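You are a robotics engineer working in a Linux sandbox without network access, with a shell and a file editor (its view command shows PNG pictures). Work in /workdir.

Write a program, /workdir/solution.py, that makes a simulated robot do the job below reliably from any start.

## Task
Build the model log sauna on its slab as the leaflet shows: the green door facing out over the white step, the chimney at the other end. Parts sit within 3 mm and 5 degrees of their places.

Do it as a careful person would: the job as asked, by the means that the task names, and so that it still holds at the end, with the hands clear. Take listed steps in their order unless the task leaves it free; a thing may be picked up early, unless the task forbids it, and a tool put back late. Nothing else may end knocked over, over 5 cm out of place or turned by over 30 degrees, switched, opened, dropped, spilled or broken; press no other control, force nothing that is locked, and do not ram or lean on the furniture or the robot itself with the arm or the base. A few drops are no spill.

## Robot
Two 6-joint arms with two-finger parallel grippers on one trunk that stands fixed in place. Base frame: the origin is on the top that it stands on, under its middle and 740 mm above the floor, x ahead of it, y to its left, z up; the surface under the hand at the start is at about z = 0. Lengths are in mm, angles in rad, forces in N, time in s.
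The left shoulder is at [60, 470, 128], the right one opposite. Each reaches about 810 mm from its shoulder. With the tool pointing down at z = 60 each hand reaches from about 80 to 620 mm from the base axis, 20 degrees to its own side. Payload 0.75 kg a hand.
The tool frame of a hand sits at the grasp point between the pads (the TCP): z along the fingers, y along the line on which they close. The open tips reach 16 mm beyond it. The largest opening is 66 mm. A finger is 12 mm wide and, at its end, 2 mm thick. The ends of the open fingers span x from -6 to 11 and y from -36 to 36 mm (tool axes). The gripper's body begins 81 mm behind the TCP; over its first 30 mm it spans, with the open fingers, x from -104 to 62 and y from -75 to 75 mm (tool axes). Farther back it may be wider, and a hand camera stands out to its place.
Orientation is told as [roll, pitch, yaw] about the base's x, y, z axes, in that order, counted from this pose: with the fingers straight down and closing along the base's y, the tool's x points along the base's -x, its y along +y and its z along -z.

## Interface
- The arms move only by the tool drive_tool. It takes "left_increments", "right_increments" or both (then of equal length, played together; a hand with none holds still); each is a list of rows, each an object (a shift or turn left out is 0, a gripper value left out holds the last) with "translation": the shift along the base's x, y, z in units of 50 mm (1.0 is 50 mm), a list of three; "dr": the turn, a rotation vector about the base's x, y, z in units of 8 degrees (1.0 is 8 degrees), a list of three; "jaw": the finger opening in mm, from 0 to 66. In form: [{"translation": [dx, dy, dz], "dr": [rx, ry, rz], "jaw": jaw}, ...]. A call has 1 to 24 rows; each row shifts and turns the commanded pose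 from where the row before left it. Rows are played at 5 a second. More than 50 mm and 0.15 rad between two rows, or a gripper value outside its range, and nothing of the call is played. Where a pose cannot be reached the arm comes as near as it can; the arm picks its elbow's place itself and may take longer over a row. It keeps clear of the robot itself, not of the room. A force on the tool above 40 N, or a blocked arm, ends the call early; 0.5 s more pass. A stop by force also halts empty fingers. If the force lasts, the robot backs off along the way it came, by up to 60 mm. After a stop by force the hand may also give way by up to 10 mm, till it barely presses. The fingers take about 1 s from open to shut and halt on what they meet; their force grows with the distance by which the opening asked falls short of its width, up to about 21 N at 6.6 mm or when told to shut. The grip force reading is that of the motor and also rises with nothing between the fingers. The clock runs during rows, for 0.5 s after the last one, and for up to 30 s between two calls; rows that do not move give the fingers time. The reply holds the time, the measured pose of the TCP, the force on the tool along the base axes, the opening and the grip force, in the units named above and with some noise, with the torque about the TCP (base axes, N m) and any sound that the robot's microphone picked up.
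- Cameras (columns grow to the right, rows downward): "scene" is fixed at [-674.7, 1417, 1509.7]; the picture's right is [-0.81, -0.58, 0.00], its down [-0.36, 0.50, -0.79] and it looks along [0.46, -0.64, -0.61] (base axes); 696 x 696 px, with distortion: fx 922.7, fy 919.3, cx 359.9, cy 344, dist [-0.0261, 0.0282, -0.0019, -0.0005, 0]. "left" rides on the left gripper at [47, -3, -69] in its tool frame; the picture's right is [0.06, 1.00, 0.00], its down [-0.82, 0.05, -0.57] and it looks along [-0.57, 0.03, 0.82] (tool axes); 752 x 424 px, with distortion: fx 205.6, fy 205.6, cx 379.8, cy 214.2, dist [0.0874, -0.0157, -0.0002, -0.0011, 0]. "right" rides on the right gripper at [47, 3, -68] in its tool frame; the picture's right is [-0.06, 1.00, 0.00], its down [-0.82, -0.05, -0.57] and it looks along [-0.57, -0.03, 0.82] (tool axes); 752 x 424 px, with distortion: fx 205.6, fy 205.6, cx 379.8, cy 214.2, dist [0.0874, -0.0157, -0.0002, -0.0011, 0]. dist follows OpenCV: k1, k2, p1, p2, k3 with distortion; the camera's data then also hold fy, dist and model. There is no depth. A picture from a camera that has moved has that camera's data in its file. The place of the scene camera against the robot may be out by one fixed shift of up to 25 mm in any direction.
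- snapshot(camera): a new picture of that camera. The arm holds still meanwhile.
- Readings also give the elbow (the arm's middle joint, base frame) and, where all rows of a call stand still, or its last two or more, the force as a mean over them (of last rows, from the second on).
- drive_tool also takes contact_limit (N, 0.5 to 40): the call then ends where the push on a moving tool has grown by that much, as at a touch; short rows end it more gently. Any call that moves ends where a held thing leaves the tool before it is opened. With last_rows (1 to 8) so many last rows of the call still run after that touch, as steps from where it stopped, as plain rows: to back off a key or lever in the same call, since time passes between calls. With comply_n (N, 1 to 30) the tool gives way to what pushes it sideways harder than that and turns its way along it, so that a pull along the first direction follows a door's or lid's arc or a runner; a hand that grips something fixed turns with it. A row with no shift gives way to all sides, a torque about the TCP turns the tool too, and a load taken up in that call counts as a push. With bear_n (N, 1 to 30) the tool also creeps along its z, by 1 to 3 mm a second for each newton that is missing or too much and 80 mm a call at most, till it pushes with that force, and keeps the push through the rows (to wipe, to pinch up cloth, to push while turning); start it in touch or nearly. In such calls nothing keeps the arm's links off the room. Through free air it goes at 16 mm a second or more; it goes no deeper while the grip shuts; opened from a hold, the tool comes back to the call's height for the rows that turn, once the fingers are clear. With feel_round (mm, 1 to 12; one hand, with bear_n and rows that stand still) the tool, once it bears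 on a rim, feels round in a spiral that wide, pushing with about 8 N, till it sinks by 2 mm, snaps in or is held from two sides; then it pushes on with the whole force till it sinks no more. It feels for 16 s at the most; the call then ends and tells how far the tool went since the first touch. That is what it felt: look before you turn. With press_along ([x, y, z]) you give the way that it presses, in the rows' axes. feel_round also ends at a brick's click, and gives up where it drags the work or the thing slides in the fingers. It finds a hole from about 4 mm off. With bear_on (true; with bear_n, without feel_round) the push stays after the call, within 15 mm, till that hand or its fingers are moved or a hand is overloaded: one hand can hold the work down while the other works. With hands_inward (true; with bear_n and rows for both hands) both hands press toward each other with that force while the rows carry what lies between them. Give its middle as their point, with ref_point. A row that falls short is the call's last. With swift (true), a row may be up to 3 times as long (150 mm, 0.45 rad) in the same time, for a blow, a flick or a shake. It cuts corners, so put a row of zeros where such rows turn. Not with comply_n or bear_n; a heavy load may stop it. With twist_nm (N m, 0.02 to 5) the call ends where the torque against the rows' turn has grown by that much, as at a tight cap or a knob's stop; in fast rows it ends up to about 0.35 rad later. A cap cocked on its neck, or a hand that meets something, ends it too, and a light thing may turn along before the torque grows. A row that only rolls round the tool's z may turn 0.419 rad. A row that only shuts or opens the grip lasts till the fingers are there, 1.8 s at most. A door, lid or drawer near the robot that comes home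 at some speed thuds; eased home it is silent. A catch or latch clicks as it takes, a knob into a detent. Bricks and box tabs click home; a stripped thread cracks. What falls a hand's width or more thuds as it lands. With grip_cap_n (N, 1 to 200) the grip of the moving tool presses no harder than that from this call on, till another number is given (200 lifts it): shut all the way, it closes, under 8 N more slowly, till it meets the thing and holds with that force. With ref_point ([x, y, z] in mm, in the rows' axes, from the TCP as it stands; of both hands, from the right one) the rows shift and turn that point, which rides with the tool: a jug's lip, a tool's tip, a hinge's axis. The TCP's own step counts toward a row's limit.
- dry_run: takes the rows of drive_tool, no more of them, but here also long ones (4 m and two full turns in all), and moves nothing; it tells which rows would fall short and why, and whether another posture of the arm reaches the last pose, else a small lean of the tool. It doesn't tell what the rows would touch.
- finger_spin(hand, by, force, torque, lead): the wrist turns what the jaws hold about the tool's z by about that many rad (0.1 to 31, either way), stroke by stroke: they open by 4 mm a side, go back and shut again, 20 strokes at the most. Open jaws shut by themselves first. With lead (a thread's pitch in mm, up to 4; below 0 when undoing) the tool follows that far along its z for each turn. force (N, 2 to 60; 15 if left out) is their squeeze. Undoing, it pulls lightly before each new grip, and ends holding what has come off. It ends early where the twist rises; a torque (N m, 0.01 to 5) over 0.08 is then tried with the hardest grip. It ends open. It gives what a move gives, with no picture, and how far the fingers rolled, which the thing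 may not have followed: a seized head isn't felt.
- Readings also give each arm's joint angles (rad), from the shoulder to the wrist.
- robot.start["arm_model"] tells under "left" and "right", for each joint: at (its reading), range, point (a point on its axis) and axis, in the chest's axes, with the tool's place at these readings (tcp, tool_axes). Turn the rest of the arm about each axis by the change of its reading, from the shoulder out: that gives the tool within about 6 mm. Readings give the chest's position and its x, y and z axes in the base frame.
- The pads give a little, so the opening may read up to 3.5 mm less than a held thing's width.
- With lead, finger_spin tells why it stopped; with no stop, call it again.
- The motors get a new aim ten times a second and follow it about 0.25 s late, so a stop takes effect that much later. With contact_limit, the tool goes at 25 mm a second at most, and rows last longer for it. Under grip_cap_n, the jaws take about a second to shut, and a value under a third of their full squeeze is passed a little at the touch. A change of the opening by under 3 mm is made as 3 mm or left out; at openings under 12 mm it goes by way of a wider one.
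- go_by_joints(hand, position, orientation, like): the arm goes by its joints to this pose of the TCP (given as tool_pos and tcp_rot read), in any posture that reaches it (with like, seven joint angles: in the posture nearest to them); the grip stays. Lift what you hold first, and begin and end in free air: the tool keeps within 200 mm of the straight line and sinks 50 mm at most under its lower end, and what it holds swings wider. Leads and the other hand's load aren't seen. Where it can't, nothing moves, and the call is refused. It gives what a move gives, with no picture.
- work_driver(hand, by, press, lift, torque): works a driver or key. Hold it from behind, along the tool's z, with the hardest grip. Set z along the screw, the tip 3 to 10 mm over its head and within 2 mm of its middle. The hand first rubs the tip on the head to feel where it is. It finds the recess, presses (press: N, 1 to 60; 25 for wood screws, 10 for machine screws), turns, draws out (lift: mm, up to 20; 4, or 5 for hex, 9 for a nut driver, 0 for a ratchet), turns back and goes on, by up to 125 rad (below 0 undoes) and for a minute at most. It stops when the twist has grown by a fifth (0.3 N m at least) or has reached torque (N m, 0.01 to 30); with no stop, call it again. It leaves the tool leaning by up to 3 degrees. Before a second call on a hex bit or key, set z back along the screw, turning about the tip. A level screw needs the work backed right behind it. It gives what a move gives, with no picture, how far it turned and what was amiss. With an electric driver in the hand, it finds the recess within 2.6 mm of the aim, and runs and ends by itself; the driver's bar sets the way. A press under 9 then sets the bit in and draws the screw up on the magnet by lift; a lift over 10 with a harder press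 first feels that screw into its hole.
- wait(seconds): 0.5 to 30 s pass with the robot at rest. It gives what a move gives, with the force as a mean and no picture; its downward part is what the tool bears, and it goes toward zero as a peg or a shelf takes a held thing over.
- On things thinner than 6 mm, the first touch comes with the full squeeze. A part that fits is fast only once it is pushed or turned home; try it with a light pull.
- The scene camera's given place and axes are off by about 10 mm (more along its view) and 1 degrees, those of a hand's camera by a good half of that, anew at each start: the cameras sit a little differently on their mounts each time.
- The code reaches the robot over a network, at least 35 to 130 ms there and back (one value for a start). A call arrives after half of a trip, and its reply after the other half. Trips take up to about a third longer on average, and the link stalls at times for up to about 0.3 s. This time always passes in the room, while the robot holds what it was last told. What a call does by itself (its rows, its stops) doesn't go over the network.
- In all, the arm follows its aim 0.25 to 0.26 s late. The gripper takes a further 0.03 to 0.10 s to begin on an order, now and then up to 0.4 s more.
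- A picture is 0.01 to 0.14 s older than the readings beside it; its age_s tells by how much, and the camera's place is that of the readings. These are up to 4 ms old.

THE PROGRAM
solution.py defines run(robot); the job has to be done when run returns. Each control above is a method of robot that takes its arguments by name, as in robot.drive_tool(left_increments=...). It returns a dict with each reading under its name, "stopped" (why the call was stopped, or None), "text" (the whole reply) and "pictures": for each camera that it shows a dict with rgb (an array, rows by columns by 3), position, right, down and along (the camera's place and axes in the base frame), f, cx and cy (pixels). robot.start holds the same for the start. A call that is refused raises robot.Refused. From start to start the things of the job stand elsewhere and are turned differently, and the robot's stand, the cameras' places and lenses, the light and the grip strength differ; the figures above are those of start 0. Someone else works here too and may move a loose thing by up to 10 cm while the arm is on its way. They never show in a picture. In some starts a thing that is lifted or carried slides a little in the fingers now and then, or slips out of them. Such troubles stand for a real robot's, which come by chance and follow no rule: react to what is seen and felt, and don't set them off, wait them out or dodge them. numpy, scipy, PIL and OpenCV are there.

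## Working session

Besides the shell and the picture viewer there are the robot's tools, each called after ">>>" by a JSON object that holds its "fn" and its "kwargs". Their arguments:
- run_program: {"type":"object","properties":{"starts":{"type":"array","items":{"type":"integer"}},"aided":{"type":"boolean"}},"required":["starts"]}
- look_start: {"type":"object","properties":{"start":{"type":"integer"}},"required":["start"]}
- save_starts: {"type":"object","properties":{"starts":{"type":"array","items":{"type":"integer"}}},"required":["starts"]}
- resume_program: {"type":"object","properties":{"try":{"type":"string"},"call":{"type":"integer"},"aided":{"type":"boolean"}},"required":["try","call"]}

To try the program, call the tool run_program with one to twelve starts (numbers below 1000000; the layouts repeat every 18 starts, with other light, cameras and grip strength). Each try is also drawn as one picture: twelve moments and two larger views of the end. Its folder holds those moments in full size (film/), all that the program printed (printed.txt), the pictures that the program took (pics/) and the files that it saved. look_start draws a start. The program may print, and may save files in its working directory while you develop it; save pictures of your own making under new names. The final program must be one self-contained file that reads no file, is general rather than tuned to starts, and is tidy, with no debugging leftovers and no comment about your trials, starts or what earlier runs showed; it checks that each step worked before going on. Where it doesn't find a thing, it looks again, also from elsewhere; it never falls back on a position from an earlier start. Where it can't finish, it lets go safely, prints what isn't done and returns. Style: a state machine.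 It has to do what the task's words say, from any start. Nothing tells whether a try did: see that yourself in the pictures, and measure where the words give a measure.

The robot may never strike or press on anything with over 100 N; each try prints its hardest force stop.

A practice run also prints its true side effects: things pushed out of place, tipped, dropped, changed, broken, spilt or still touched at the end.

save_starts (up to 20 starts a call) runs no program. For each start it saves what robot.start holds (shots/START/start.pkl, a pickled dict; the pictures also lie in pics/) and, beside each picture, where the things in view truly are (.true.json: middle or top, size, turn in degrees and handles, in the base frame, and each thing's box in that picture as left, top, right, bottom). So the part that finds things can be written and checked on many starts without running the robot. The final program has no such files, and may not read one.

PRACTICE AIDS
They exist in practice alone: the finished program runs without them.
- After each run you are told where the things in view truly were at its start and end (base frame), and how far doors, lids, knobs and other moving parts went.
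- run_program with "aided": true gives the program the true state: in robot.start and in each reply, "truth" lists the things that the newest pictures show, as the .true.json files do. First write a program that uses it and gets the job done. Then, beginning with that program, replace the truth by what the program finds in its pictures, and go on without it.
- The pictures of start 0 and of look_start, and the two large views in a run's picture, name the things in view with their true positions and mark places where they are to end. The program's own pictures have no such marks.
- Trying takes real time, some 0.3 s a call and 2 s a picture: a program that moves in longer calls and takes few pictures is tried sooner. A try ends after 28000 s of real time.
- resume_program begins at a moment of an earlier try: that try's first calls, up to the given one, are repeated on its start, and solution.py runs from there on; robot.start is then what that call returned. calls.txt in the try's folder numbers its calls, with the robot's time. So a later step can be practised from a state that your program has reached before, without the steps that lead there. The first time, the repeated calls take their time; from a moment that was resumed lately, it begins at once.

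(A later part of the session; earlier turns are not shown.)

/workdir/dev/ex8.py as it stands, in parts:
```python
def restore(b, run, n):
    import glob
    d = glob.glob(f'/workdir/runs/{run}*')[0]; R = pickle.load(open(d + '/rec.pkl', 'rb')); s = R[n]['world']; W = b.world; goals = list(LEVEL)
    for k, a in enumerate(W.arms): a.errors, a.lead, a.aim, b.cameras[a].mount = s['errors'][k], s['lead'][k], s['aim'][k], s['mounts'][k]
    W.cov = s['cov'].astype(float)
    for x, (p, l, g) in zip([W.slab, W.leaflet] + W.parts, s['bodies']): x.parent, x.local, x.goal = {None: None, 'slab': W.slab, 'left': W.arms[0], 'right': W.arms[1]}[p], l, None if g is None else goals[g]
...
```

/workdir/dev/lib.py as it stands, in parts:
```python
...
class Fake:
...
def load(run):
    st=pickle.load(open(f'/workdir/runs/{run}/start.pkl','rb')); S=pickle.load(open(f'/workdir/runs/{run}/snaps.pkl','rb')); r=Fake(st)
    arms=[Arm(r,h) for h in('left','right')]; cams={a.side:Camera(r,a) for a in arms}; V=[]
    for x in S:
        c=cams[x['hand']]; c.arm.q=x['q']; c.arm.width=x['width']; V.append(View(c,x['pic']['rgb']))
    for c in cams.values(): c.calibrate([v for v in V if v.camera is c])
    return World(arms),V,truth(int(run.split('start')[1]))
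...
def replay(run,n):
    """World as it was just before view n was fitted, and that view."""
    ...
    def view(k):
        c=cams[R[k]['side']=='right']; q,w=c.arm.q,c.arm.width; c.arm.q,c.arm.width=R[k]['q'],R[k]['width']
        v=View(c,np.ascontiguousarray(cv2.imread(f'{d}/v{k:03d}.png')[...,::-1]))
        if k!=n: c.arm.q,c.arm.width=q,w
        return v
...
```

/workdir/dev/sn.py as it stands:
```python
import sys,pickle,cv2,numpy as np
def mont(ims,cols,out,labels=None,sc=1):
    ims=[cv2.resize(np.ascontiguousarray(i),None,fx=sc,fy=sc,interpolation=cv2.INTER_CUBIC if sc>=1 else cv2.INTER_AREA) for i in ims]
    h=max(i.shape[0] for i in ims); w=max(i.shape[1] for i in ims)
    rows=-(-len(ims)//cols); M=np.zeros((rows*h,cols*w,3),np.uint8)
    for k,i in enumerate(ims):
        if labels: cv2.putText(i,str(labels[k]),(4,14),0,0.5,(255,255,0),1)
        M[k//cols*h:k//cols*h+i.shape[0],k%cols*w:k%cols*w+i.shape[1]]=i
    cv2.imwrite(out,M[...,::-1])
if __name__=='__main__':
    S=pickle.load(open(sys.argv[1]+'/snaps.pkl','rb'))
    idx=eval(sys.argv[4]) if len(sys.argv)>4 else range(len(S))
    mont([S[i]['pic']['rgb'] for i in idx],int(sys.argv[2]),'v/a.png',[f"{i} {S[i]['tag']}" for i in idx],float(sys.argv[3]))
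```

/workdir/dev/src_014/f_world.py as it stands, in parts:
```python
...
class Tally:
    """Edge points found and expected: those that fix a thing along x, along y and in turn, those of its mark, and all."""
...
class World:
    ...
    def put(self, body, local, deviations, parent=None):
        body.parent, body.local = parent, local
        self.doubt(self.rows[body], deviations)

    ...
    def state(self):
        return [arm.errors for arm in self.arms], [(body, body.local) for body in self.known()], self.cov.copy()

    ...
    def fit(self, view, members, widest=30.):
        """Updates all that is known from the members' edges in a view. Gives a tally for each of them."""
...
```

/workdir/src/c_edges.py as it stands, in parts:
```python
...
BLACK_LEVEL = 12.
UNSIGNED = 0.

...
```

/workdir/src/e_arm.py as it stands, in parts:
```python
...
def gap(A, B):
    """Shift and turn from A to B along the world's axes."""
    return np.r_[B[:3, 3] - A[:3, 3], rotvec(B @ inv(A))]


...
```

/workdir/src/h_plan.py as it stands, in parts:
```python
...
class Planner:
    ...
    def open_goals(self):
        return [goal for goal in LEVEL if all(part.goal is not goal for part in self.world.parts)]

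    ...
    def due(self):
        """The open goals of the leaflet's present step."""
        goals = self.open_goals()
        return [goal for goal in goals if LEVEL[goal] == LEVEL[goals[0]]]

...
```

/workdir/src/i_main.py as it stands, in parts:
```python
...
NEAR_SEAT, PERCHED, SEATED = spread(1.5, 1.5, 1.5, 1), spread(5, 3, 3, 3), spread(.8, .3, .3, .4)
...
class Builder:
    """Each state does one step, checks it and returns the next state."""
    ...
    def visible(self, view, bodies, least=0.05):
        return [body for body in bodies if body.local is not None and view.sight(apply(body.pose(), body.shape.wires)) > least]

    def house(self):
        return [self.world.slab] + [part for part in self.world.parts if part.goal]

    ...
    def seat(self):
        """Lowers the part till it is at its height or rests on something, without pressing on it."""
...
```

```bash
cd /workdir && cat dev/tail.py dev/lib.py dev/mock.py dev/p1.py dev/sum.py dev/sl dev/mo.py
```

```text
# ================= dev tail
import pickle, time as _time, traceback, os
np.set_printoptions(precision=1, suppress=True, linewidth=220)
LOG = open('log.txt', 'w'); REC = []; NOW = dict(t=0., calls=0, pics=0, state='', b=None, cpu=_time.process_time())
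U = np.r_[1, 1, 1, [57.3] * 3]
def say(*a): print(f"[{NOW['calls']:4d} {NOW['t']:6.1f}]", *a, file=LOG, flush=True)
def name(b): W = NOW['b'].world; return b.kind[:2] + (str(W.parts.index(b)) if b in W.parts else '')
def dump(W):
    bodies = [W.slab, W.leaflet] + W.parts; goals = list(LEVEL)
    return dict(errors=[a.errors.copy() for a in W.arms], lead=[a.lead for a in W.arms], aim=[a.aim for a in W.arms], cov=W.cov.astype(np.float32), mounts=[c.mount for c in NOW['b'].cameras.values()],
                bodies=[(None if b.parent is None else 'slab' if b.parent is W.slab else b.parent.side, b.local, goals.index(b.goal) if b.goal else None) for b in bodies])
class Spy:
    def __init__(s, r):
        s.r, s.start, s.Refused = r, r.start, r.Refused
        if 'BASE' in globals():
            o = pickle.load(open(f'/workdir/runs/{BASE}/start.pkl', 'rb')); s.start = {**o, **{k: v for k, v in r.start.items() if k not in ('pictures', 'arm_model')}}
    def __getattr__(s, k):
        def f(**kw):
            try: o = getattr(s.r, k)(**kw)
            except s.r.Refused as e: say('REFUSED', k, e); raise
            NOW['calls'] += 1; NOW['t'] = o.get('t', NOW['t'])
            if o.get('stopped'): say('STOPPED', o['stopped'], '|', o['text'][:1400].replace('\n', ' ')); EVENTS.append(f"STOP@{NOW['calls']}")
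            else:
                odd = [l for l in o['text'].split('\n') if any(w in l.lower() for w in ('sound', 'thud', 'click', 'short', 'hear', 'crack'))]
                if odd: say('NOTE', ' '.join(odd)[:300])
            if o.get('truth'): NOW['truth'] = o['truth']
            return o
        return f
def _wrap(cls, k, after):
    f = getattr(cls, k)
    def g(self, *a, **kw):
        o = f(self, *a, **kw); after(self, o, *a, **kw); return o
    g.__name__ = k; setattr(cls, k, g)
def _shot(cam, v):
    v.n = len(REC); REC.append(dict(side=v.arm.side, q=v.q, width=v.width, state=NOW['state'], call=NOW['calls'], world=dump(NOW['b'].world), truth=NOW.get('truth')))
    cv2.imwrite(f'v{v.n:03d}.png', v.rgb[..., ::-1])
_wrap(Camera, 'shoot', _shot)
def _fit(W, t, v, members, *a):
    if W.probe in members or NOW['state'] == 'survey': return
    say(f'  fit v{v.n}', ' '.join(f"{name(b)}:{x.score:.2f}/{x.seen:.0f}" for b, x in t.items()), 'view', v.arm.errors[17:] * U)
    o = W.outline; im = cv2.resize((255 * (v.rgb / 255.) ** .8).astype(np.uint8), None, fx=2, fy=2, interpolation=cv2.INTER_CUBIC)
    for p, w, m in zip(o.pixel, o.weight / o.worth, o.miss):
        cv2.circle(im, tuple(np.round(((p + .5) * 2 - .5) * 16).astype(int).tolist()), 20, (0, 255, 0) if w > .5 and abs(m) < 2 else (0, 255, 255) if w > 0 and abs(m) < 2 else (255, 0, 0), -1, cv2.LINE_8, 4)
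    cv2.imwrite(f'o{v.n:03d}.jpg', im[..., ::-1])
_wrap(World, 'fit', _fit)
def _load(b, o):
    p = b.held(); say('  load', o, 'in hand', step_of(inv(p.local @ b.job.grip.pose)) * U, 'to seat', step_of(inv(b.place()) @ p.pose()) * U if NOW['state'] != 'lift' else '', 'w', b.arm.width)
_wrap(Builder, 'watch_load', _load)
_wrap(Arm, 'settle', lambda a, o, T, within, point=(0, 0, 0), **k: say('  settle', o, gap(T @ pose(point), a.tool() @ pose(point)) * U, 'slack', round(a.slack(T))))
_wrap(Arm, 'glide', lambda a, o, T, **k: say('  glide', gap(T, a.tool()) * U))
_wrap(Arm, 'lower', lambda a, o, h: say('  lower', round(h, 1), step_of(inv(NOW['b'].place()) @ NOW['b'].job.part.pose()) * U))
_wrap(Arm, 'jaws', lambda a, o, w: say('  jaws', round(w), a.width))
_wrap(Builder, 'go', lambda b, o, T, *a: say('  go', b.arm.side, T[:3, 3], gap(T, b.arm.tool()) * U))
_wrap(Builder, 'forget', lambda b, o, p: say('  FORGET', name(p), b.lost[p][:3, 3]))
_seated = seated
def seated(shape, seat, T):
    o = _seated(shape, seat, T); d = step_of(inv(seat) @ T) * U
    if abs(d[:3]).max() < 30 and abs(d[5]) < 40: say('  seated', o, d)
    return o
def _job(P, j):
    if j: G = j.grip.pose @ pose(PAD); say('JOB', name(j.part), j.arm.side, f'cost {j.cost:.1f} lean {np.degrees(np.arcsin(j.grip.pose[2, 0])):.0f} at', G[:3, 3], 'from', j.part.pose()[:3, 3], 'to', 'goal' if j.goal else 'table', j.place[:3, 3])
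_wrap(Planner, 'next_job', _job)
EVENTS = []
def _state(k):
    f = getattr(Builder, k)
    def g(self):
        NOW['state'] = k; NOW['b'] = self; say(k.upper())
        if k in ('recover', 'search', 'rummage', 'set_aside'): EVENTS.append(f"{k}@{NOW['calls']}")
        if k == 'choose': pickle.dump(dump(self.world), open(f"w{NOW['calls']:04d}.pkl", 'wb'))
        o = f(self)
        if k in ('survey', 'search', 'rummage'):
            for b in [self.world.slab, self.world.leaflet] + self.world.parts:
                if k == 'survey' or not b.goal: say('   ', name(b), 'MISSING' if b.local is None else (b.pose()[:3, 3], np.degrees(rotvec(b.pose()))))
            for a in self.arms: say('   ', np.degrees(a.errors[:6]), a.errors[6:9])
        return o
    g.__name__ = k; setattr(Builder, k, g)
for _k in 'survey search rummage choose approach grip lift carry align seat release verify set_aside recover finish'.split(): _state(_k)
def run(robot):
    t0 = _time.time(); b = NOW['b'] = Builder(Spy(robot)); pickle.dump(robot.start, open('start.pkl', 'wb'))
    try: MAIN(b)
    except Exception: traceback.print_exc(file=LOG); print(traceback.format_exc()[-900:])
    finally:
        pickle.dump(REC, open('rec.pkl', 'wb'))
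        for p in b.world.parts:
            if p.goal: say('END', name(p), gap(p.goal.place, p.local)[:3], p.pose()[:3, 3])
        print(f"real {_time.time() - t0:.0f} cpu {_time.process_time() - NOW['cpu']:.0f} sim {NOW['t']:.0f} calls {NOW['calls']} pics {len(REC)}", *EVENTS)
def MAIN(b): b.run()
import pickle,sys,json,time,glob
exec(''.join(open(f).read() for f in sorted(glob.glob('/workdir/src/[a-h]_*.py'))))
np.set_printoptions(precision=2,suppress=True,linewidth=200)
sys.path.insert(0,'/workdir/dev')
from sn import mont
KIND={'slate slab':'slab','long log':'long','short log':'short','door log':'door','gable':'gable','ridge beam':'beam','model roof':'roof','model chimney':'chimney'}
REST={'long':11.7,'short':11.7,'door':11.7,'beam':8.5}
def truth_bodies(things):
    out=[]
    for t in things:
        k=KIND.get(t['name'])
        if k:
            T=flat(t['centre'][0],t['centre'][1],REST.get(k,0),np.radians(t['yaw']))
            if k=='door': T=T@pose((0,1.5,0))
            out.append([k,T])
    return out
def truth(s): return truth_bodies(json.load(open(f'/workdir/shots/{s%18}/pics/000_scene.true.json'))['things'])
def cam_pose(p):
    U,_,V=np.linalg.svd(np.c_[p['right'],p['down'],p['along']]); return pose(p['position'],U@V)
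def prep(p): return p['rgb'].astype(np.float32)+BLACK_LEVEL
def draw(rgb,o,sc=2,crop=None,gain=1.3):
    im=cv2.resize((255*(rgb/255.)**(1/gain)).astype(np.uint8),None,fx=sc,fy=sc,interpolation=cv2.INTER_CUBIC)
    for i in range(len(o.pixel)):
        p=(o.pixel[i]+.5)*sc-.5
        w=o.weight[i] if hasattr(o,'weight') else 1
        if hasattr(o,'offset') and w>0:
            q=p+o.offset[i]*o.normal[i]*sc; cv2.line(im,tuple(np.round(p*16).astype(int).tolist()),tuple(np.round(q*16).astype(int).tolist()),(255,0,255),1,cv2.LINE_8,4)
        cv2.circle(im,tuple(np.round(p*16).astype(int).tolist()),16,(0,255,0) if w>.5 else (0,255,255) if w>0 else (255,0,0),-1,cv2.LINE_8,4)
    if crop: im=im[crop[1]*sc:crop[3]*sc,crop[0]*sc:crop[2]*sc]
    return np.ascontiguousarray(im)
class Fake:
    def __init__(s,start): s.start=start
def load(run):
    st=pickle.load(open(f'/workdir/runs/{run}/start.pkl','rb')); S=pickle.load(open(f'/workdir/runs/{run}/snaps.pkl','rb')); r=Fake(st)
    arms=[Arm(r,h) for h in('left','right')]; cams={a.side:Camera(r,a) for a in arms}; V=[]
    for x in S:
        c=cams[x['hand']]; c.arm.q=x['q']; c.arm.width=x['width']; V.append(View(c,x['pic']['rgb']))
    for c in cams.values(): c.calibrate([v for v in V if v.camera is c])
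    return World(arms),V,truth(int(run.split('start')[1]))
SURVEYS=sorted(p.split('/')[-2] for p in glob.glob('/workdir/runs/*/start.pkl'))
def load_cal(run):
    W,V,B=load(run)
    for a,e in zip(W.arms,pickle.load(open(f'/workdir/runs/{run}/errors.pkl','rb'))): a.errors=np.r_[e[:-6],np.zeros(6)]
    return W,V,B
def DEBUG(*a): pass
def report(W,B):
    out=[]
    for p in [W.slab]+W.parts:
        if p.local is None: out.append(p.kind+':MISSING'); continue
        T=p.pose(); k,X=min(B,key=lambda b:np.linalg.norm(b[1][:2,3]-T[:2,3])); D=inv(inv(B[0][1])@X)@inv(W.slab.pose())@T if p is not W.slab else inv(X)@T
        per=dict(door=2,roof=2,slab=2,chimney=.5).get(k,1)*np.pi
        out.append(f"{p.kind[:2]}{'' if k==p.kind else '!='+k.upper()} {np.linalg.norm(D[:2,3]):.0f}/{np.degrees(wrap(yaw_of(D),per)):.0f}")
    return ', '.join(out)
def replay(run,n):
    """World as it was just before view n was fitted, and that view."""
    d=glob.glob(f'/workdir/runs/{run}*')[0]; R=pickle.load(open(d+'/rec.pkl','rb')); r=Fake(pickle.load(open(d+'/start.pkl','rb')))
    arms=[Arm(r,h) for h in('left','right')]; cams=[Camera(r,a) for a in arms]; W=World(arms); x=R[n]; set_world(W,cams,x['world'])
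    def view(k):
        c=cams[R[k]['side']=='right']; q,w=c.arm.q,c.arm.width; c.arm.q,c.arm.width=R[k]['q'],R[k]['width']
        v=View(c,np.ascontiguousarray(cv2.imread(f'{d}/v{k:03d}.png')[...,::-1]))
        if k!=n: c.arm.q,c.arm.width=q,w
        return v
    W.view,W.R,W.cams=view,R,cams
    return W,view(n)
def set_world(W,cams,s):
    goals=list(LEVEL)
    for k,a in enumerate(W.arms): a.errors,a.lead,a.aim,cams[k].mount=s['errors'][k],s['lead'][k],s['aim'][k],s['mounts'][k]
    W.cov=s['cov'].astype(float)
    for b,(p,l,g) in zip([W.slab,W.leaflet]+W.parts,s['bodies']): b.parent,b.local,b.goal={None:None,'slab':W.slab,'left':W.arms[0],'right':W.arms[1]}[p],l,None if g is None else goals[g]
"""python dev/mock.py LAYOUT [faults]  -- crude kinematic stand-in for the robot; logic tests only.
faults: drop:N:phase:how  (N-th grip; phase lift|carry|align; how up|side|askew|flat) ; move:N"""
import sys,os,pickle,json,glob,time
layout=int(sys.argv[1]); faults=[f.split(':') for f in sys.argv[2:]]
tag='m'+'_'.join(sys.argv[1:]).replace(':','-'); d=f'/workdir/runs/{tag}'; os.system(f'rm -rf {d}'); os.makedirs(d); os.chdir(d)
exec(''.join(open(f).read() for f in sorted(glob.glob('/workdir/src/*.py')))+open('/workdir/dev/tail.py').read())
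rng=np.random.default_rng(layout)
KIND={'slate slab':'slab','long log':'long','short log':'short','door log':'door','gable':'gable','ridge beam':'beam','model roof':'roof','model chimney':'chimney'}
REST={'long':11.7,'short':11.7,'door':11.7,'beam':8.5}
class Thing:
    def __init__(s,k,T): s.kind,s.T,s.shape,s.hand,s.goal=k,T,SHAPES[k],None,None
class Mock:
    class Refused(Exception): pass
    def __init__(s):
        s.start=pickle.load(open(f'/workdir/shots/{layout}/start.pkl','rb')); s.t=0.; s.things=[]; s.grips=0
        for t in json.load(open(f'/workdir/shots/{layout}/pics/000_scene.true.json'))['things']:
            k=KIND.get(t['name'])
            if k: s.things.append(Thing(k,flat(*t['centre'][:2],REST.get(k,0),np.radians(t['yaw']))))
        x=max([520]+[c[0]+8 for p in s.things[1:] for c in apply(p.T,p.shape.points) if -130<c[1]<260 and p.kind!='roof']); y=max([50]+[c[1]+225 for p in s.things if p.kind=='roof' for c in apply(p.T,p.shape.points) if c[0]>x])
        x,y={13:(530,0),6:(558,47),2:(565,16),10:(547,86),1:(567,96),8:(521,99),9:(558,75),17:(561,72),0:(540,60)}.get(layout,(x,y))
        s.things.append(Thing('leaflet',flat(x,y,0,0))); s.arms={}; s.cams={}
        for side in('left','right'):
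            a=s.arms[side]=Arm(s,side); a.errors=np.r_[rng.normal(size=17)*ARM_SPREAD*.6,np.zeros(6)]; a.cmd=a.aim.copy(); s.cams[side]=Camera(s,a)
            L=s.cams[side].lens; L.full=cv2.resize(L.rays,None,fx=4,fy=4,interpolation=cv2.INTER_LINEAR).reshape(-1,3)
    def reply(s,**k):
        o=dict(stopped=None,text='',t=s.t)
        for side,a in s.arms.items():
            T=a.chain.tool(a.q); o[side+'_tool_pos']=T[:3,3].round(1); o[side+'_tcp_rot']=Rotation.from_matrix((T@DOWN)[:3,:3]).as_euler('xyz'); o[side+'_gripper_width']=a.width
        return {**o,**k}
    def wait(s,seconds): s.t+=seconds; return s.reply()
    def land(s,p,turn=None):
        R=p.T[:3,:3] if turn is None else p.T[:3,:3]@pose(turn=turn)[:3,:3]
        k=abs(R[2]).argmax(); v=R[:,k]*np.sign(R[2,k]); ax=np.cross(v,(0,0,1)); R=pose(turn=unit(ax)*np.arcsin(min(1,np.linalg.norm(ax))))[:3,:3]@R
        T=pose(p.T[:3,3]*(1,1,0),R); rel=Relief([(o.shape,o.T) for o in s.things if o is not p and not o.hand])
        p.T=raised(T,-rel.room(apply(T,p.shape.wires),0)); p.hand=p.goal=None
    def release(s,p):
        p.hand=None; slab=s.things[0].T
        for g in LEVEL:
            for T in alike(g.kind,slab@g.place) if g.kind==p.kind else():
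                e=gap(T,p.T)
                if abs(e[:2]).max()<2.5 and abs(e[2])<12 and abs(e[3:]).max()<.06: p.T,p.goal=pose(e[:3]*(.3,.3,0))@T,g; return
        s.land(p)
    def drive_tool(s,left_increments=None,right_increments=None,**k):
        side='left' if left_increments else 'right'; a=s.arms[side]; rows=left_increments or right_increments; assert 0<len(rows)<=24; s.t+=.5
        for n,r in enumerate(rows):
            d,w=np.array(r.get('translation',[0,0,0]))*50,np.array(r.get('dr',[0,0,0]))*np.radians(8); assert np.linalg.norm(d)<=50 and np.linalg.norm(w)<=.15
            a.cmd=pose(a.cmd[:3,3]+d,pose(turn=w)[:3,:3]@a.cmd[:3,:3]); s.t+=.2
            q=a.chain.solve(raised(a.cmd,-SAG)); ql=q.clip(*a.chain.limits.T); a.q=a.q.clip(ql-PLAY,ql+PLAY)
            held=next((p for p in s.things if p.hand is a),None)
            if held: held.T=a.tool()@held.rel
            e=gap(a.chain.tool(a.chain.solve(a.cmd).clip(*a.chain.limits.T)),a.cmd)
            if np.linalg.norm(e[:3])>3: a.cmd=a.chain.tool(a.q); return s.reply(text=f'{side} hand out of reach, short by {e}')
            pts=apply(a.tool(),np.vstack([BODY,fingers(a.width)]))
            for p in s.things:
                if p is not held:
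                    x=max(p.shape.depth(apply(inv(p.T),pts)).max(),p.shape.depth(apply(inv(p.T)@held.T,held.shape.wires)).max()-3 if held else 0)
                    if x>2.5: say('NOTE HIT',p.kind,round(x,1))
            if 'jaw' in r:
                assert 0<=r['jaw']<=66
                if held and r['jaw']>a.width: s.release(held); held=None
                if not held:
                    old,a.width=a.width,r['jaw']
                    for p in s.things[1:-1] if a.width<old else():
                        D=inv(p.T)@a.tool(); l,rr=(old/2-p.shape.cast(apply(D,PAD+(0,old/2*u,0)),-u*D[None,:3,1])[0][0] for u in(-1,1))
                        if l+rr>a.width:
                            a.width=l+rr-1.5; p.hand,p.goal=a,None; p.rel=pose((0,(l-rr)/2,0))@inv(D); s.grips+=1; p.z0=p.T[2,3]
                            k=abs(p.rel[1,:3]).argmax(); ax=np.cross(p.rel[:3,k]*np.sign(p.rel[1,k]),(0,1,0))
                            if np.linalg.norm(ax)<.35: p.rel=pose(PAD)@pose(turn=ax)@pose(-PAD)@p.rel
                            break
            for f in faults:
                if held and f[0]=='drop' and int(f[1])==s.grips and f[2]==NOW['state'] and (n>=len(rows)//2):
                    if f[3]!='askew': held.T=pose((*rng.normal(size=2)*10,0))@held.T
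                    held.T=pose(held.T[:3,3],pose(turn=(0,0,rng.normal()*.25))[:3,:3]@held.T[:3,:3])
                    s.land(held,dict(side=(np.pi/2,0,0),flat=(np.pi/2,0,0),over=(np.pi,0,0)).get(f[3])); a.width=0; a.cmd=a.chain.tool(a.q); faults.remove(f)
                    say('NOTE DROP',held.kind,step_of(held.T)*U); return s.reply(stopped='the held thing left the tool')
                if f[0]=='move' and int(f[1])==s.grips+1 and NOW['state']=='approach':
                    p=min(s.things[1:-1],key=lambda p:np.linalg.norm(gap(p.T,NOW['b'].job.part.pose())[:3])); rel=Relief([(o.shape,o.T) for o in s.things if o is not p])
                    for _ in range(300):
                        T=pose((*rng.uniform(-70,70,2),0))@p.T@flat(0,0,0,rng.normal()*.3)
                        if rel.around(apply(T,p.shape.wires),10).max()<1 and np.linalg.norm(gap(T,p.T)[:2])>30: p.T=T; break
                    faults.remove(f); say('NOTE MOVE',p.kind,p.T[:3,3])
        return s.reply()
    def snapshot(s,camera):
        a,c=s.arms[camera],s.cams[camera]; eye=a.tool()@c.mount; L=c.lens
        scene=[(p.shape,inv(eye)@p.T) for p in s.things]+[(sh,inv(c.mount)@pose((0,u*a.width/2,0))) for sh,u in zip(FINGERS,(-1,1))]
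        depth,mat,nor=np.full(len(L.full),np.inf),np.zeros(len(L.full),int),np.tile(eye[2,:3],(len(L.full),1))
        for sh,T in scene:
            near=np.isfinite(sh.cast(inv(T)[:3,3],L.rays.reshape(-1,3)@T[:3,:3])[0]).reshape(L.rays.shape[:2])
            i=np.flatnonzero(cv2.resize(cv2.dilate(near.astype(np.uint8),np.ones((5,5))),None,fx=4,fy=4,interpolation=0))
            if len(i):
                d,m,n=sh.cast(inv(T)[:3,3],L.full[i]@T[:3,:3]); h=d<depth[i]; depth[i[h]],mat[i[h]],nor[i[h]]=d[h],m[h],n[h]@T[:3,:3].T
        shade=.62+.38*((nor@eye[:3,:3].T)@unit(np.array([.25,.15,1]))).clip(-.5)
        rgb=(np.exp(COLOURS@np.linalg.inv(TO_COLOUR).T)[mat]*shade[:,None]-BLACK_LEVEL).reshape(424,752,3)
        rgb=cv2.GaussianBlur(rgb,(0,0),.8)+rng.normal(size=rgb.shape)*1.5
        return s.reply(pictures={camera:dict(rgb=rgb.clip(0,255).astype(np.uint8))})
M=Mock(); run(M)
print(tag,'TRUE: built',sum(p.goal is not None for p in M.things),'of 15')
exec(open('dev/lib.py').read())
print({k:len(v) for k,v in GRIPS.items()})
def world(s):
    r=Fake(pickle.load(open(f'shots/{s}/start.pkl','rb'))); W=World([Arm(r,h) for h in('left','right')]); B=truth(s)
    W.put(W.slab,B[0][1],spread(1,1,1,1))
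    for k,T in B[1:]: W.put(next(p for p in W.parts if p.kind==k and p.local is None),T,spread(1,1,1,1))
    x=max([520]+[c[0]+8 for p in W.parts for c in apply(p.local,p.shape.points) if -130<c[1]<260 and p.kind!='roof']); y=max([50]+[c[1]+225 for p in W.parts if p.kind=='roof' for c in apply(p.local,p.shape.points) if c[0]>x])
    x,y={13:(530,0),6:(558,47),2:(565,16),10:(547,86),1:(567,96),8:(521,99),9:(558,75),17:(561,72),0:(540,60)}.get(s,(x,y))
    W.put(W.leaflet,flat(x,y,0,0),spread(1,1,1,1)); return W
def desc(j):
    G=j.grip.pose@pose(PAD); r=np.degrees(np.linalg.norm(rotvec(inv(j.pick)@j.grip.pose)))
    return f"{j.part.kind[:2]}{'' if j.goal else '*'}:{j.arm.side[0]}{j.cost:.1f}({np.degrees(np.arcsin(j.grip.pose[2,0])):.0f},{np.linalg.norm(G[:2,3]):.0f}{f',R{r:.0f}' if r>1 else ''})"+('' if j.goal else str(j.place[:2,3].round()))
if __name__=='__main__':
  for s in eval(sys.argv[1]):
    W=world(s); out=[]; t=time.time(); P=Planner(W)
    while P.open_goals() and len(out)<22:
        j=P.next_job()
        if not j: out.append('FAIL:'+P.open_goals()[0].kind); break
        if j.cost>2 or not j.goal: out.append(desc(j))
        W.put(j.part,j.place,spread(1,1,1,1),W.slab if j.goal else None); j.part.goal=j.goal
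    print(s,round(time.time()-t),*out,flush=True)
import sys,re,glob
for d in sorted(glob.glob(f'/workdir/runs/{sys.argv[1]}*')):
    print('==',d.split('/')[-1]); cur=''; st=''
    for l in open(d+'/log.txt'):
        m=re.match(r'\[\s*(\d+)\s+([\d.]+)\] (.*)',l)
        if not m: print(l.rstrip()[:200]); continue
        c,t,x=m.groups(); x=re.sub(r'\s+',' ',x.strip()).replace('[ ','[').replace(' ]',']')
        if x.isupper() and x.replace('_','').isalpha():
            st=x
            if x in('RECOVER','SEARCH','FINISH','RUMMAGE','SET_ASIDE'): cur+=f' {x}@{c}'
            if x=='ALIGN': cur+=' A'
        elif x.startswith('JOB'):
            if cur: print(cur)
            w=x.split(); cur=f"{c} {w[1]} {w[2][0]} {w[6]}{'' if 'goal' in w else ' table'}"
        elif x.startswith('load') and st=='ALIGN': cur+='.' if 'True' in x else 'X'
        elif x.startswith('settle False'): cur+='!'
        elif x.startswith('lower'): cur+=' L'+x.split('[')[1].split()[2]
        elif x.startswith('seated'): cur+=' '+x[7]+x[x.index('['):]
        elif x.startswith('fit') and st=='VERIFY' and x.split()[1]+':' not in cur: cur+=' '+x.split()[1]+':'+x.split(' view')[0].split(':')[-1]
        elif x.startswith(('FORGET','STOPPED','NOTE','REFUSED')): cur+=' <'+x[:70]+'>'
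    print(cur)
#!/bin/sh
awk -v a=$2 -v b=$3 '{c=substr($0,2,4)+0} c>=a&&c<=b' /workdir/runs/$1*/log.txt | cut -c1-${4:-200}
import sys,cv2,glob,numpy as np
sys.path.insert(0,'/workdir/dev')
from sn import mont
run=glob.glob(f'/workdir/runs/{sys.argv[1]}*')[0]; names=sys.argv[2].split(','); cols=int(sys.argv[3]) if len(sys.argv)>3 else 2; sc=float(sys.argv[4]) if len(sys.argv)>4 else 1
crop=eval(sys.argv[5]) if len(sys.argv)>5 else (0,0,752,424); ims=[]
for n in names:
    im=cv2.imread(f"{run}/{n[0]}{int(n[1:]):03d}.{'jpg' if n[0]=='o' else 'png'}")[...,::-1]; k=2 if n[0]=='o' else 1
    if k==1: im=(255*(im/255.)**.8).astype(np.uint8)
    im=im[crop[1]*k:crop[3]*k,crop[0]*k:crop[2]*k]; ims.append(cv2.resize(im,None,fx=sc/k,fy=sc/k,interpolation=cv2.INTER_AREA if sc/k<1 else cv2.INTER_CUBIC))
mont(ims,cols,'/workdir/v/a.png',names)
```

```bash
cd /workdir && ls runs | tr '\n' ' ' && grep -h -m3 "NOTE.*short" runs/016*start192*/log.txt runs/016*start184*/log.txt | cut -c1-330; cat dev/f4.py dev/bm1.py; python dev/sum.py 016*start181 | cut -c1-260 | tail -32
```

```text
002_start0 003_start0 004_start0 005_start0 006_start0 006_start10 006_start3 007_start0 007_start3 008_start31 009_start24 010_start20 010_start28 011_start37 011_start44 011_start45 011_start53 013_start16 014_start11 014_start14 014_start16 014_start6 015_start0 016_start181 016_start184 016_start185 016_start187 016_start189 016_start190 016_start192 016_start193 016_start195 016_start197 017_start184 018_start0 m13_move-2_drop-3-lift-up m7 [ 360  684.5] NOTE left hand out of reach, approached as far as the arm can: row 3 (row 3: the arm would meet the robot's body; short by 5.0 mm and 0.0 rad)
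[ 366  692.5] NOTE left hand out of reach, approached as far as the arm can: row 2 (row 2: the arm would meet the robot's body; short by 8.0 mm and 0.0 rad)
[ 372  700.6] NOTE left hand out of reach, approached as far as the arm can: row 2 (row 2: the arm would meet the robot's body; short by 7.0 mm and 0.0 rad)
[ 273  495.9] NOTE right hand out of reach, approached as far as the arm can: row 5 (row 5: the arm would meet the robot's body; short by 8.0 mm and 0.0 rad)
[ 274  496.6] NOTE right hand out of reach, approached as far as the arm can: row 1 (row 1: the arm would meet the robot's body; short by 7.0 mm and 0.017 rad)
[ 275  497.4] NOTE right hand out of reach, approached as far as the arm can: row 1 (row 1: the arm would meet the robot's body; short by 7.0 mm and 0.017 rad)
exec(open('dev/lib.py').read())
DEBUG=print
for run in sys.argv[1:]:
    t=time.time(); W,V,B=load(run)
    for v in V:
        if W.slab.local is None: find(W,[v],[W.slab],.8)
    print(run,[len(W.check(v,[W.slab],.7,40)) for v in V],round(time.time()-t))
    find(W,V,[W.leaflet]+W.parts); print('  =',report(W,B),round(time.time()-t),None if W.leaflet.local is None else W.leaflet.local[:2,3])
    pickle.dump([a.errors for a in W.arms],open(f'runs/{run}/errors.pkl','wb'))
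"""Scores of true and false guesses in recorded approach and lift views."""
exec(open('dev/lib.py').read())
import re
ON_TABLE=spread(3,.1,.2,1.5); IN_HAND=np.r_[1.5,.5,1.5,np.radians([1,2,.7])]
def cases():
    for d in sorted(glob.glob('runs/016_*')+glob.glob('runs/014_*')):
        run=d[5:]; st=''; part=None; last=None
        for l in open(d+'/log.txt'):
            x=l[14:].strip()
            if x.isupper() and x.replace('_','').isalpha(): st=x; new=True
            m=re.match(r'JOB [a-z]+(\d+)',x)
            if m: part=int(m.group(1))
            m=re.match(r'fit v(\d+)',x)
            if m and st in('APPROACH','LIFT') and new:
                new=False
                if (st,part)!=last: yield run,int(m.group(1)),st,part
                last=(st,part)
if __name__=='__main__':
  out=[]; rng=np.random.default_rng(0); half=int(sys.argv[1]); C=list(cases())[half::2] if 0 else [c for i,c in enumerate(cases()) if (i//2)%2==half]
  for run,n,st,k in C:
    W,v=replay(run,n); p=W.parts[k]
    if p.parent is W.slab: continue
    s=W.state(); shifts=[]
    if st=='APPROACH':
        for _ in range(2): a=rng.uniform(0,6.3); shifts.append(pose(np.r_[np.cos(a),np.sin(a),0]*rng.uniform(25,70))@p.local@flat(0,0,0,rng.normal()*.15))
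    row=[]
    for K in eval(sys.argv[2]):
        UNSIGNED=K; r=[]
        for T in [None]+shifts:
            W.restore(s)
            if T is not None: p.local=T
            W.loosen(p,ON_TABLE if st=='APPROACH' else IN_HAND); t=W.fit(v,[p])[p]; r.append((t.score,t.seen,step_of(inv(dict(s[1])[p])@p.local)))
        row.append(r)
    out.append((run,n,st,p.kind,row))
  pickle.dump(out,open(f'/tmp/bm{half}.pkl','wb'))
== 016_start181
66 lo2 l 0 A... L0.6 v25:0.89/114 T[-0.1 0.4 -0.4 -0. 0.3 -0.]
95 lo5 r 0 A.. L0.6 v30:0.62/114 v31:0.87/80 v32:0.90/77 T[-0.5 -0.4 0.5 0.7 0.1 -0.1]
127 sh9 r 7! A.. L2.4 L1.8 v37:0.91/102 T[0.5 0.1 1. 0.1 -1. -0.]
159 do6 l 0 A... L3.1 L3. v43:0.80/105 T[0.3 0.7 0.8 0. -0.3 0.1]
186 lo4 l 0 A.. L2.1 L2. v48:0.94/108 T[0.3 -0.5 1.4 -0.1 -1.1 0.4]
210 lo3 r 0 A..!.. L0.7 v55:0.74/107 T[-0.3 0.3 0.3 -0. 0.4 0.3]
248 do7 l 0 A.. L1.4 L0.1 v60:0.85/102 T[-0. -0.4 -0.4 -0.1 -0.5 -0.3]
274 sh8 r 7 A.. L2.6 L-0.7 v65:0.75/95 T[0.2 -0.8 0.5 0.1 0.5 -0.]
303 lo1 l 0 <STOPPED stopped in row 8 (left hand): the held thing left the tool; th> RECOVER@316 <FORGET lo1 [305.3 101.3 115.2]> SEARCH@318 T[0.6 0.7 -1. 0.1 -0.6 0.1]
329 lo0 r 0 A.. L0.5 v75:0.82/99 T[0.3 -0.3 0.3 -0. 0.7 0.1]
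352 ga11 l 0 A.. L3.8 L3.7 v80:0.98/83 T[-1. 0.6 0.7 0.3 0.6 0.3]
375 ga10 r -7 <FORGET ga10 [478.8 -471.4 -0.1]> SEARCH@380
390 ga10 r -7 <FORGET ga10 [478.4 -471.2 -0.1]> SEARCH@393
403 ga10 r -7 <FORGET ga10 [478.2 -471.1 -0.2]> SEARCH@406
416 ga10 r -7 <FORGET ga10 [478.5 -471.3 -0.2]> SEARCH@419
429 ga10 r -7 <FORGET ga10 [478.5 -471.1 -0.2]> SEARCH@432
442 ga10 r -7 <FORGET ga10 [478.4 -471.1 -0.2]> SEARCH@445
455 ga10 r -7 <FORGET ga10 [478.3 -471.2 -0.2]> SEARCH@458
468 ga10 r -7 <FORGET ga10 [478.4 -471.3 -0.2]> SEARCH@471
481 ga10 r -7 <FORGET ga10 [478.4 -471.2 -0.2]> SEARCH@484
494 ga10 r -7 <FORGET ga10 [478.3 -471.1 -0.2]> SEARCH@497
507 ga10 r -7 <FORGET ga10 [478.4 -471.3 -0.2]> SEARCH@510 FINISH@520
```

```bash
cd /workdir && sed -i 's/^UNSIGNED = 0\./UNSIGNED = 1.4/' src/c_edges.py && cat > dev/bm2.py <<'E'
"""Seat hypotheses in recorded multi-view verify/search groups: true seats and empty ones."""
exec(open('dev/lib.py').read())
exec(open('src/i_main.py').read())
import re
def groups():
    for d in sorted(glob.glob('runs/016_*')+glob.glob('runs/014_*')):
        run=d[5:]; R=pickle.load(open(d+'/rec.pkl','rb')); i=0
        while i<len(R):
            j=i
            while j+1<len(R) and R[j+1]['state']==R[i]['state']: j+=1
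            if R[i]['state'] in('verify','search') and j-i==2: yield run,R[i]['state'],list(range(i,j+1))
            i=j+1
def builder(W):
    b=Builder.__new__(Builder); b.world=W; b.planner=Planner(W); b.trim=np.zeros(3); return b
def test(b,part,views,T,dev):
    W=b.world; old=part.parent,part.local; part.local=None; s=W.state()
    def net(ms):
        out=[]
        for v in views:
            t=W.fit(v,b.visible(v,[x for x in b.house() if x is not part])+ms); out.append((sum(2*x.sums[4,0]-x.sums[4,1] for x in t.values()),t.get(part)))
        return out
    h0=net([]); W.restore(s); W.put(part,T,dev,W.slab); h1=net([part]); res=part.local
    tal=Tally(sum(t.sums for _,t in h1)); part.local=None; W.restore(s); part.parent,part.local=old
    return f"{tal.score:.2f} seen {tal.seen:4.0f} gain {(sum(n for n,_ in h1)-sum(n for n,_ in h0))/max(tal.seen,1):5.2f} "+' '.join(f'{t.score:.2f}/{t.seen:.0f}' for _,t in h1)+f' off {np.abs(gap(T,res)[:3]).max():.1f}'
for i,(run,st,ns) in enumerate(groups()):
    if i%2!=int(sys.argv[1]): continue
    W,v=replay(run,ns[-1]); views=[W.view(k) for k in ns]; b=builder(W)
    if st=='verify':
        p=[p for p in W.parts if p.parent is W.slab and not p.goal]
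        if len(p)!=1: continue
        p=p[0]; print('T',run,ns[0],p.kind,test(b,p,views,p.local,NEAR_SEAT),flush=True)
        g=[g for g in b.planner.due() if g.kind==p.kind]; p.goal=min(g,key=lambda g:np.linalg.norm(gap(g.place,p.local)[:3]))
    elif not b.visible(views[0],[W.slab],.25): continue
    if not b.planner.open_goals(): continue
    for g in b.planner.due():
        p=next(p for p in W.parts if p.kind==g.kind and not p.goal)
        print('F',run,ns[0],p.kind,test(b,p,views,b.planner.seat(g,g.place),NEAR_SEAT),flush=True)
E
export OMP_NUM_THREADS=1 OPENBLAS_NUM_THREADS=1; (python dev/bm2.py 0 > /tmp/b0.txt 2>&1 &  python dev/bm2.py 1 > /tmp/b1.txt 2>&1; wait); cat /tmp/b0.txt /tmp/b1.txt | sort -k1,1 -k5,5n | awk '{print}' | cut -c1-110 > /tmp/b.txt; grep -c ^T /tmp/b.txt; grep -c ^F /tmp/b.txt; grep ^T /tmp/b.txt | head -14; grep ^F /tmp/b.txt | tail -14; grep -v '^[TF] ' /tmp/b.txt | head
```

```text
22
33
T 016_start184 108 roof 0.62 seen  674 gain  1.12 0.78/252 0.48/218 0.45/205 off 2.6
T 016_start184 101 roof 0.68 seen  665 gain  1.32 0.74/248 0.71/216 0.43/202 off 2.1
T 016_start181 30 long 0.72 seen  265 gain  0.91 0.58/113 0.89/82 0.86/71 off 0.8
T 016_start184 115 roof 0.72 seen  668 gain  1.14 0.75/243 0.73/216 0.48/209 off 2.4
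T 016_start184 122 roof 0.74 seen  666 gain  1.20 0.74/246 0.77/218 0.62/202 off 2.4
T 016_start184 150 roof 0.75 seen  661 gain  1.19 0.78/243 0.82/216 0.43/202 off 2.3
T 016_start184 136 roof 0.76 seen  660 gain  1.32 0.77/240 0.72/216 0.74/204 off 1.8
T 016_start184 129 roof 0.77 seen  676 gain  1.30 0.78/247 0.85/218 0.48/211 off 3.2
T 016_start184 143 roof 0.77 seen  675 gain  1.31 0.77/245 0.86/220 0.48/210 off 3.2
T 016_start184 164 roof 0.77 seen  672 gain  1.20 0.76/245 0.85/218 0.47/209 off 2.6
T 016_start184 173 roof 0.77 seen  671 gain  1.35 0.79/245 0.81/216 0.55/211 off 3.2
T 016_start189 99 roof 0.77 seen  672 gain  1.68 0.87/246 0.55/207 0.94/219 off 0.7
T 016_start184 157 roof 0.78 seen  662 gain  1.28 0.78/238 0.85/216 0.50/208 off 3.0
T 016_start197 99 beam 0.78 seen  256 gain  1.05 0.47/119 0.90/77 0.97/61 off 3.5
F 016_start189 99 chimney 0.29 seen  130 gain -0.75 0.31/74 0.37/31 0.08/25 off 1.0
F 016_start190 99 chimney 0.29 seen  123 gain -0.90 0.32/41 0.36/43 0.09/39 off 0.3
F 016_start197 116 chimney 0.30 seen  130 gain -0.97 0.37/55 0.21/37 0.16/39 off 1.4
F 016_start184 173 chimney 0.31 seen  134 gain -1.22 0.35/66 0.34/30 0.06/38 off 0.7
F 016_start197 99 roof 0.31 seen  513 gain -2.03 0.28/201 0.24/166 0.39/146 off 1.4
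F 016_start181 30 door 0.33 seen  110 gain -0.94 0.45/14 0.24/63 0.22/32 off 0.9
F 016_start184 101 chimney 0.36 seen  125 gain -0.73 0.43/58 0.37/32 0.06/36 off 1.0
F 016_start185 91 chimney 0.37 seen  131 gain -0.74 0.45/56 0.40/32 0.06/43 off 0.5
F 016_start184 136 chimney 0.41 seen  127 gain -0.44 0.53/58 0.24/31 0.07/38 off 1.8
F 016_start181 68 long 0.43 seen  155 gain -0.98 0.22/54 0.17/45 0.84/56 off 1.1
F 016_start184 115 chimney 0.43 seen  126 gain -0.44 0.53/58 0.34/32 0.07/36 off 1.7
F 016_start184 164 chimney 0.44 seen  131 gain -0.17 0.56/63 0.33/31 0.06/37 off 0.9
F 016_start184 122 chimney 0.48 seen  122 gain -0.35 0.59/58 0.30/30 0.07/33 off 1.7
F 016_start184 49 short 0.48 seen   78 gain -0.76 0.57/34 0.56/23 0.13/20 off 1.4
```

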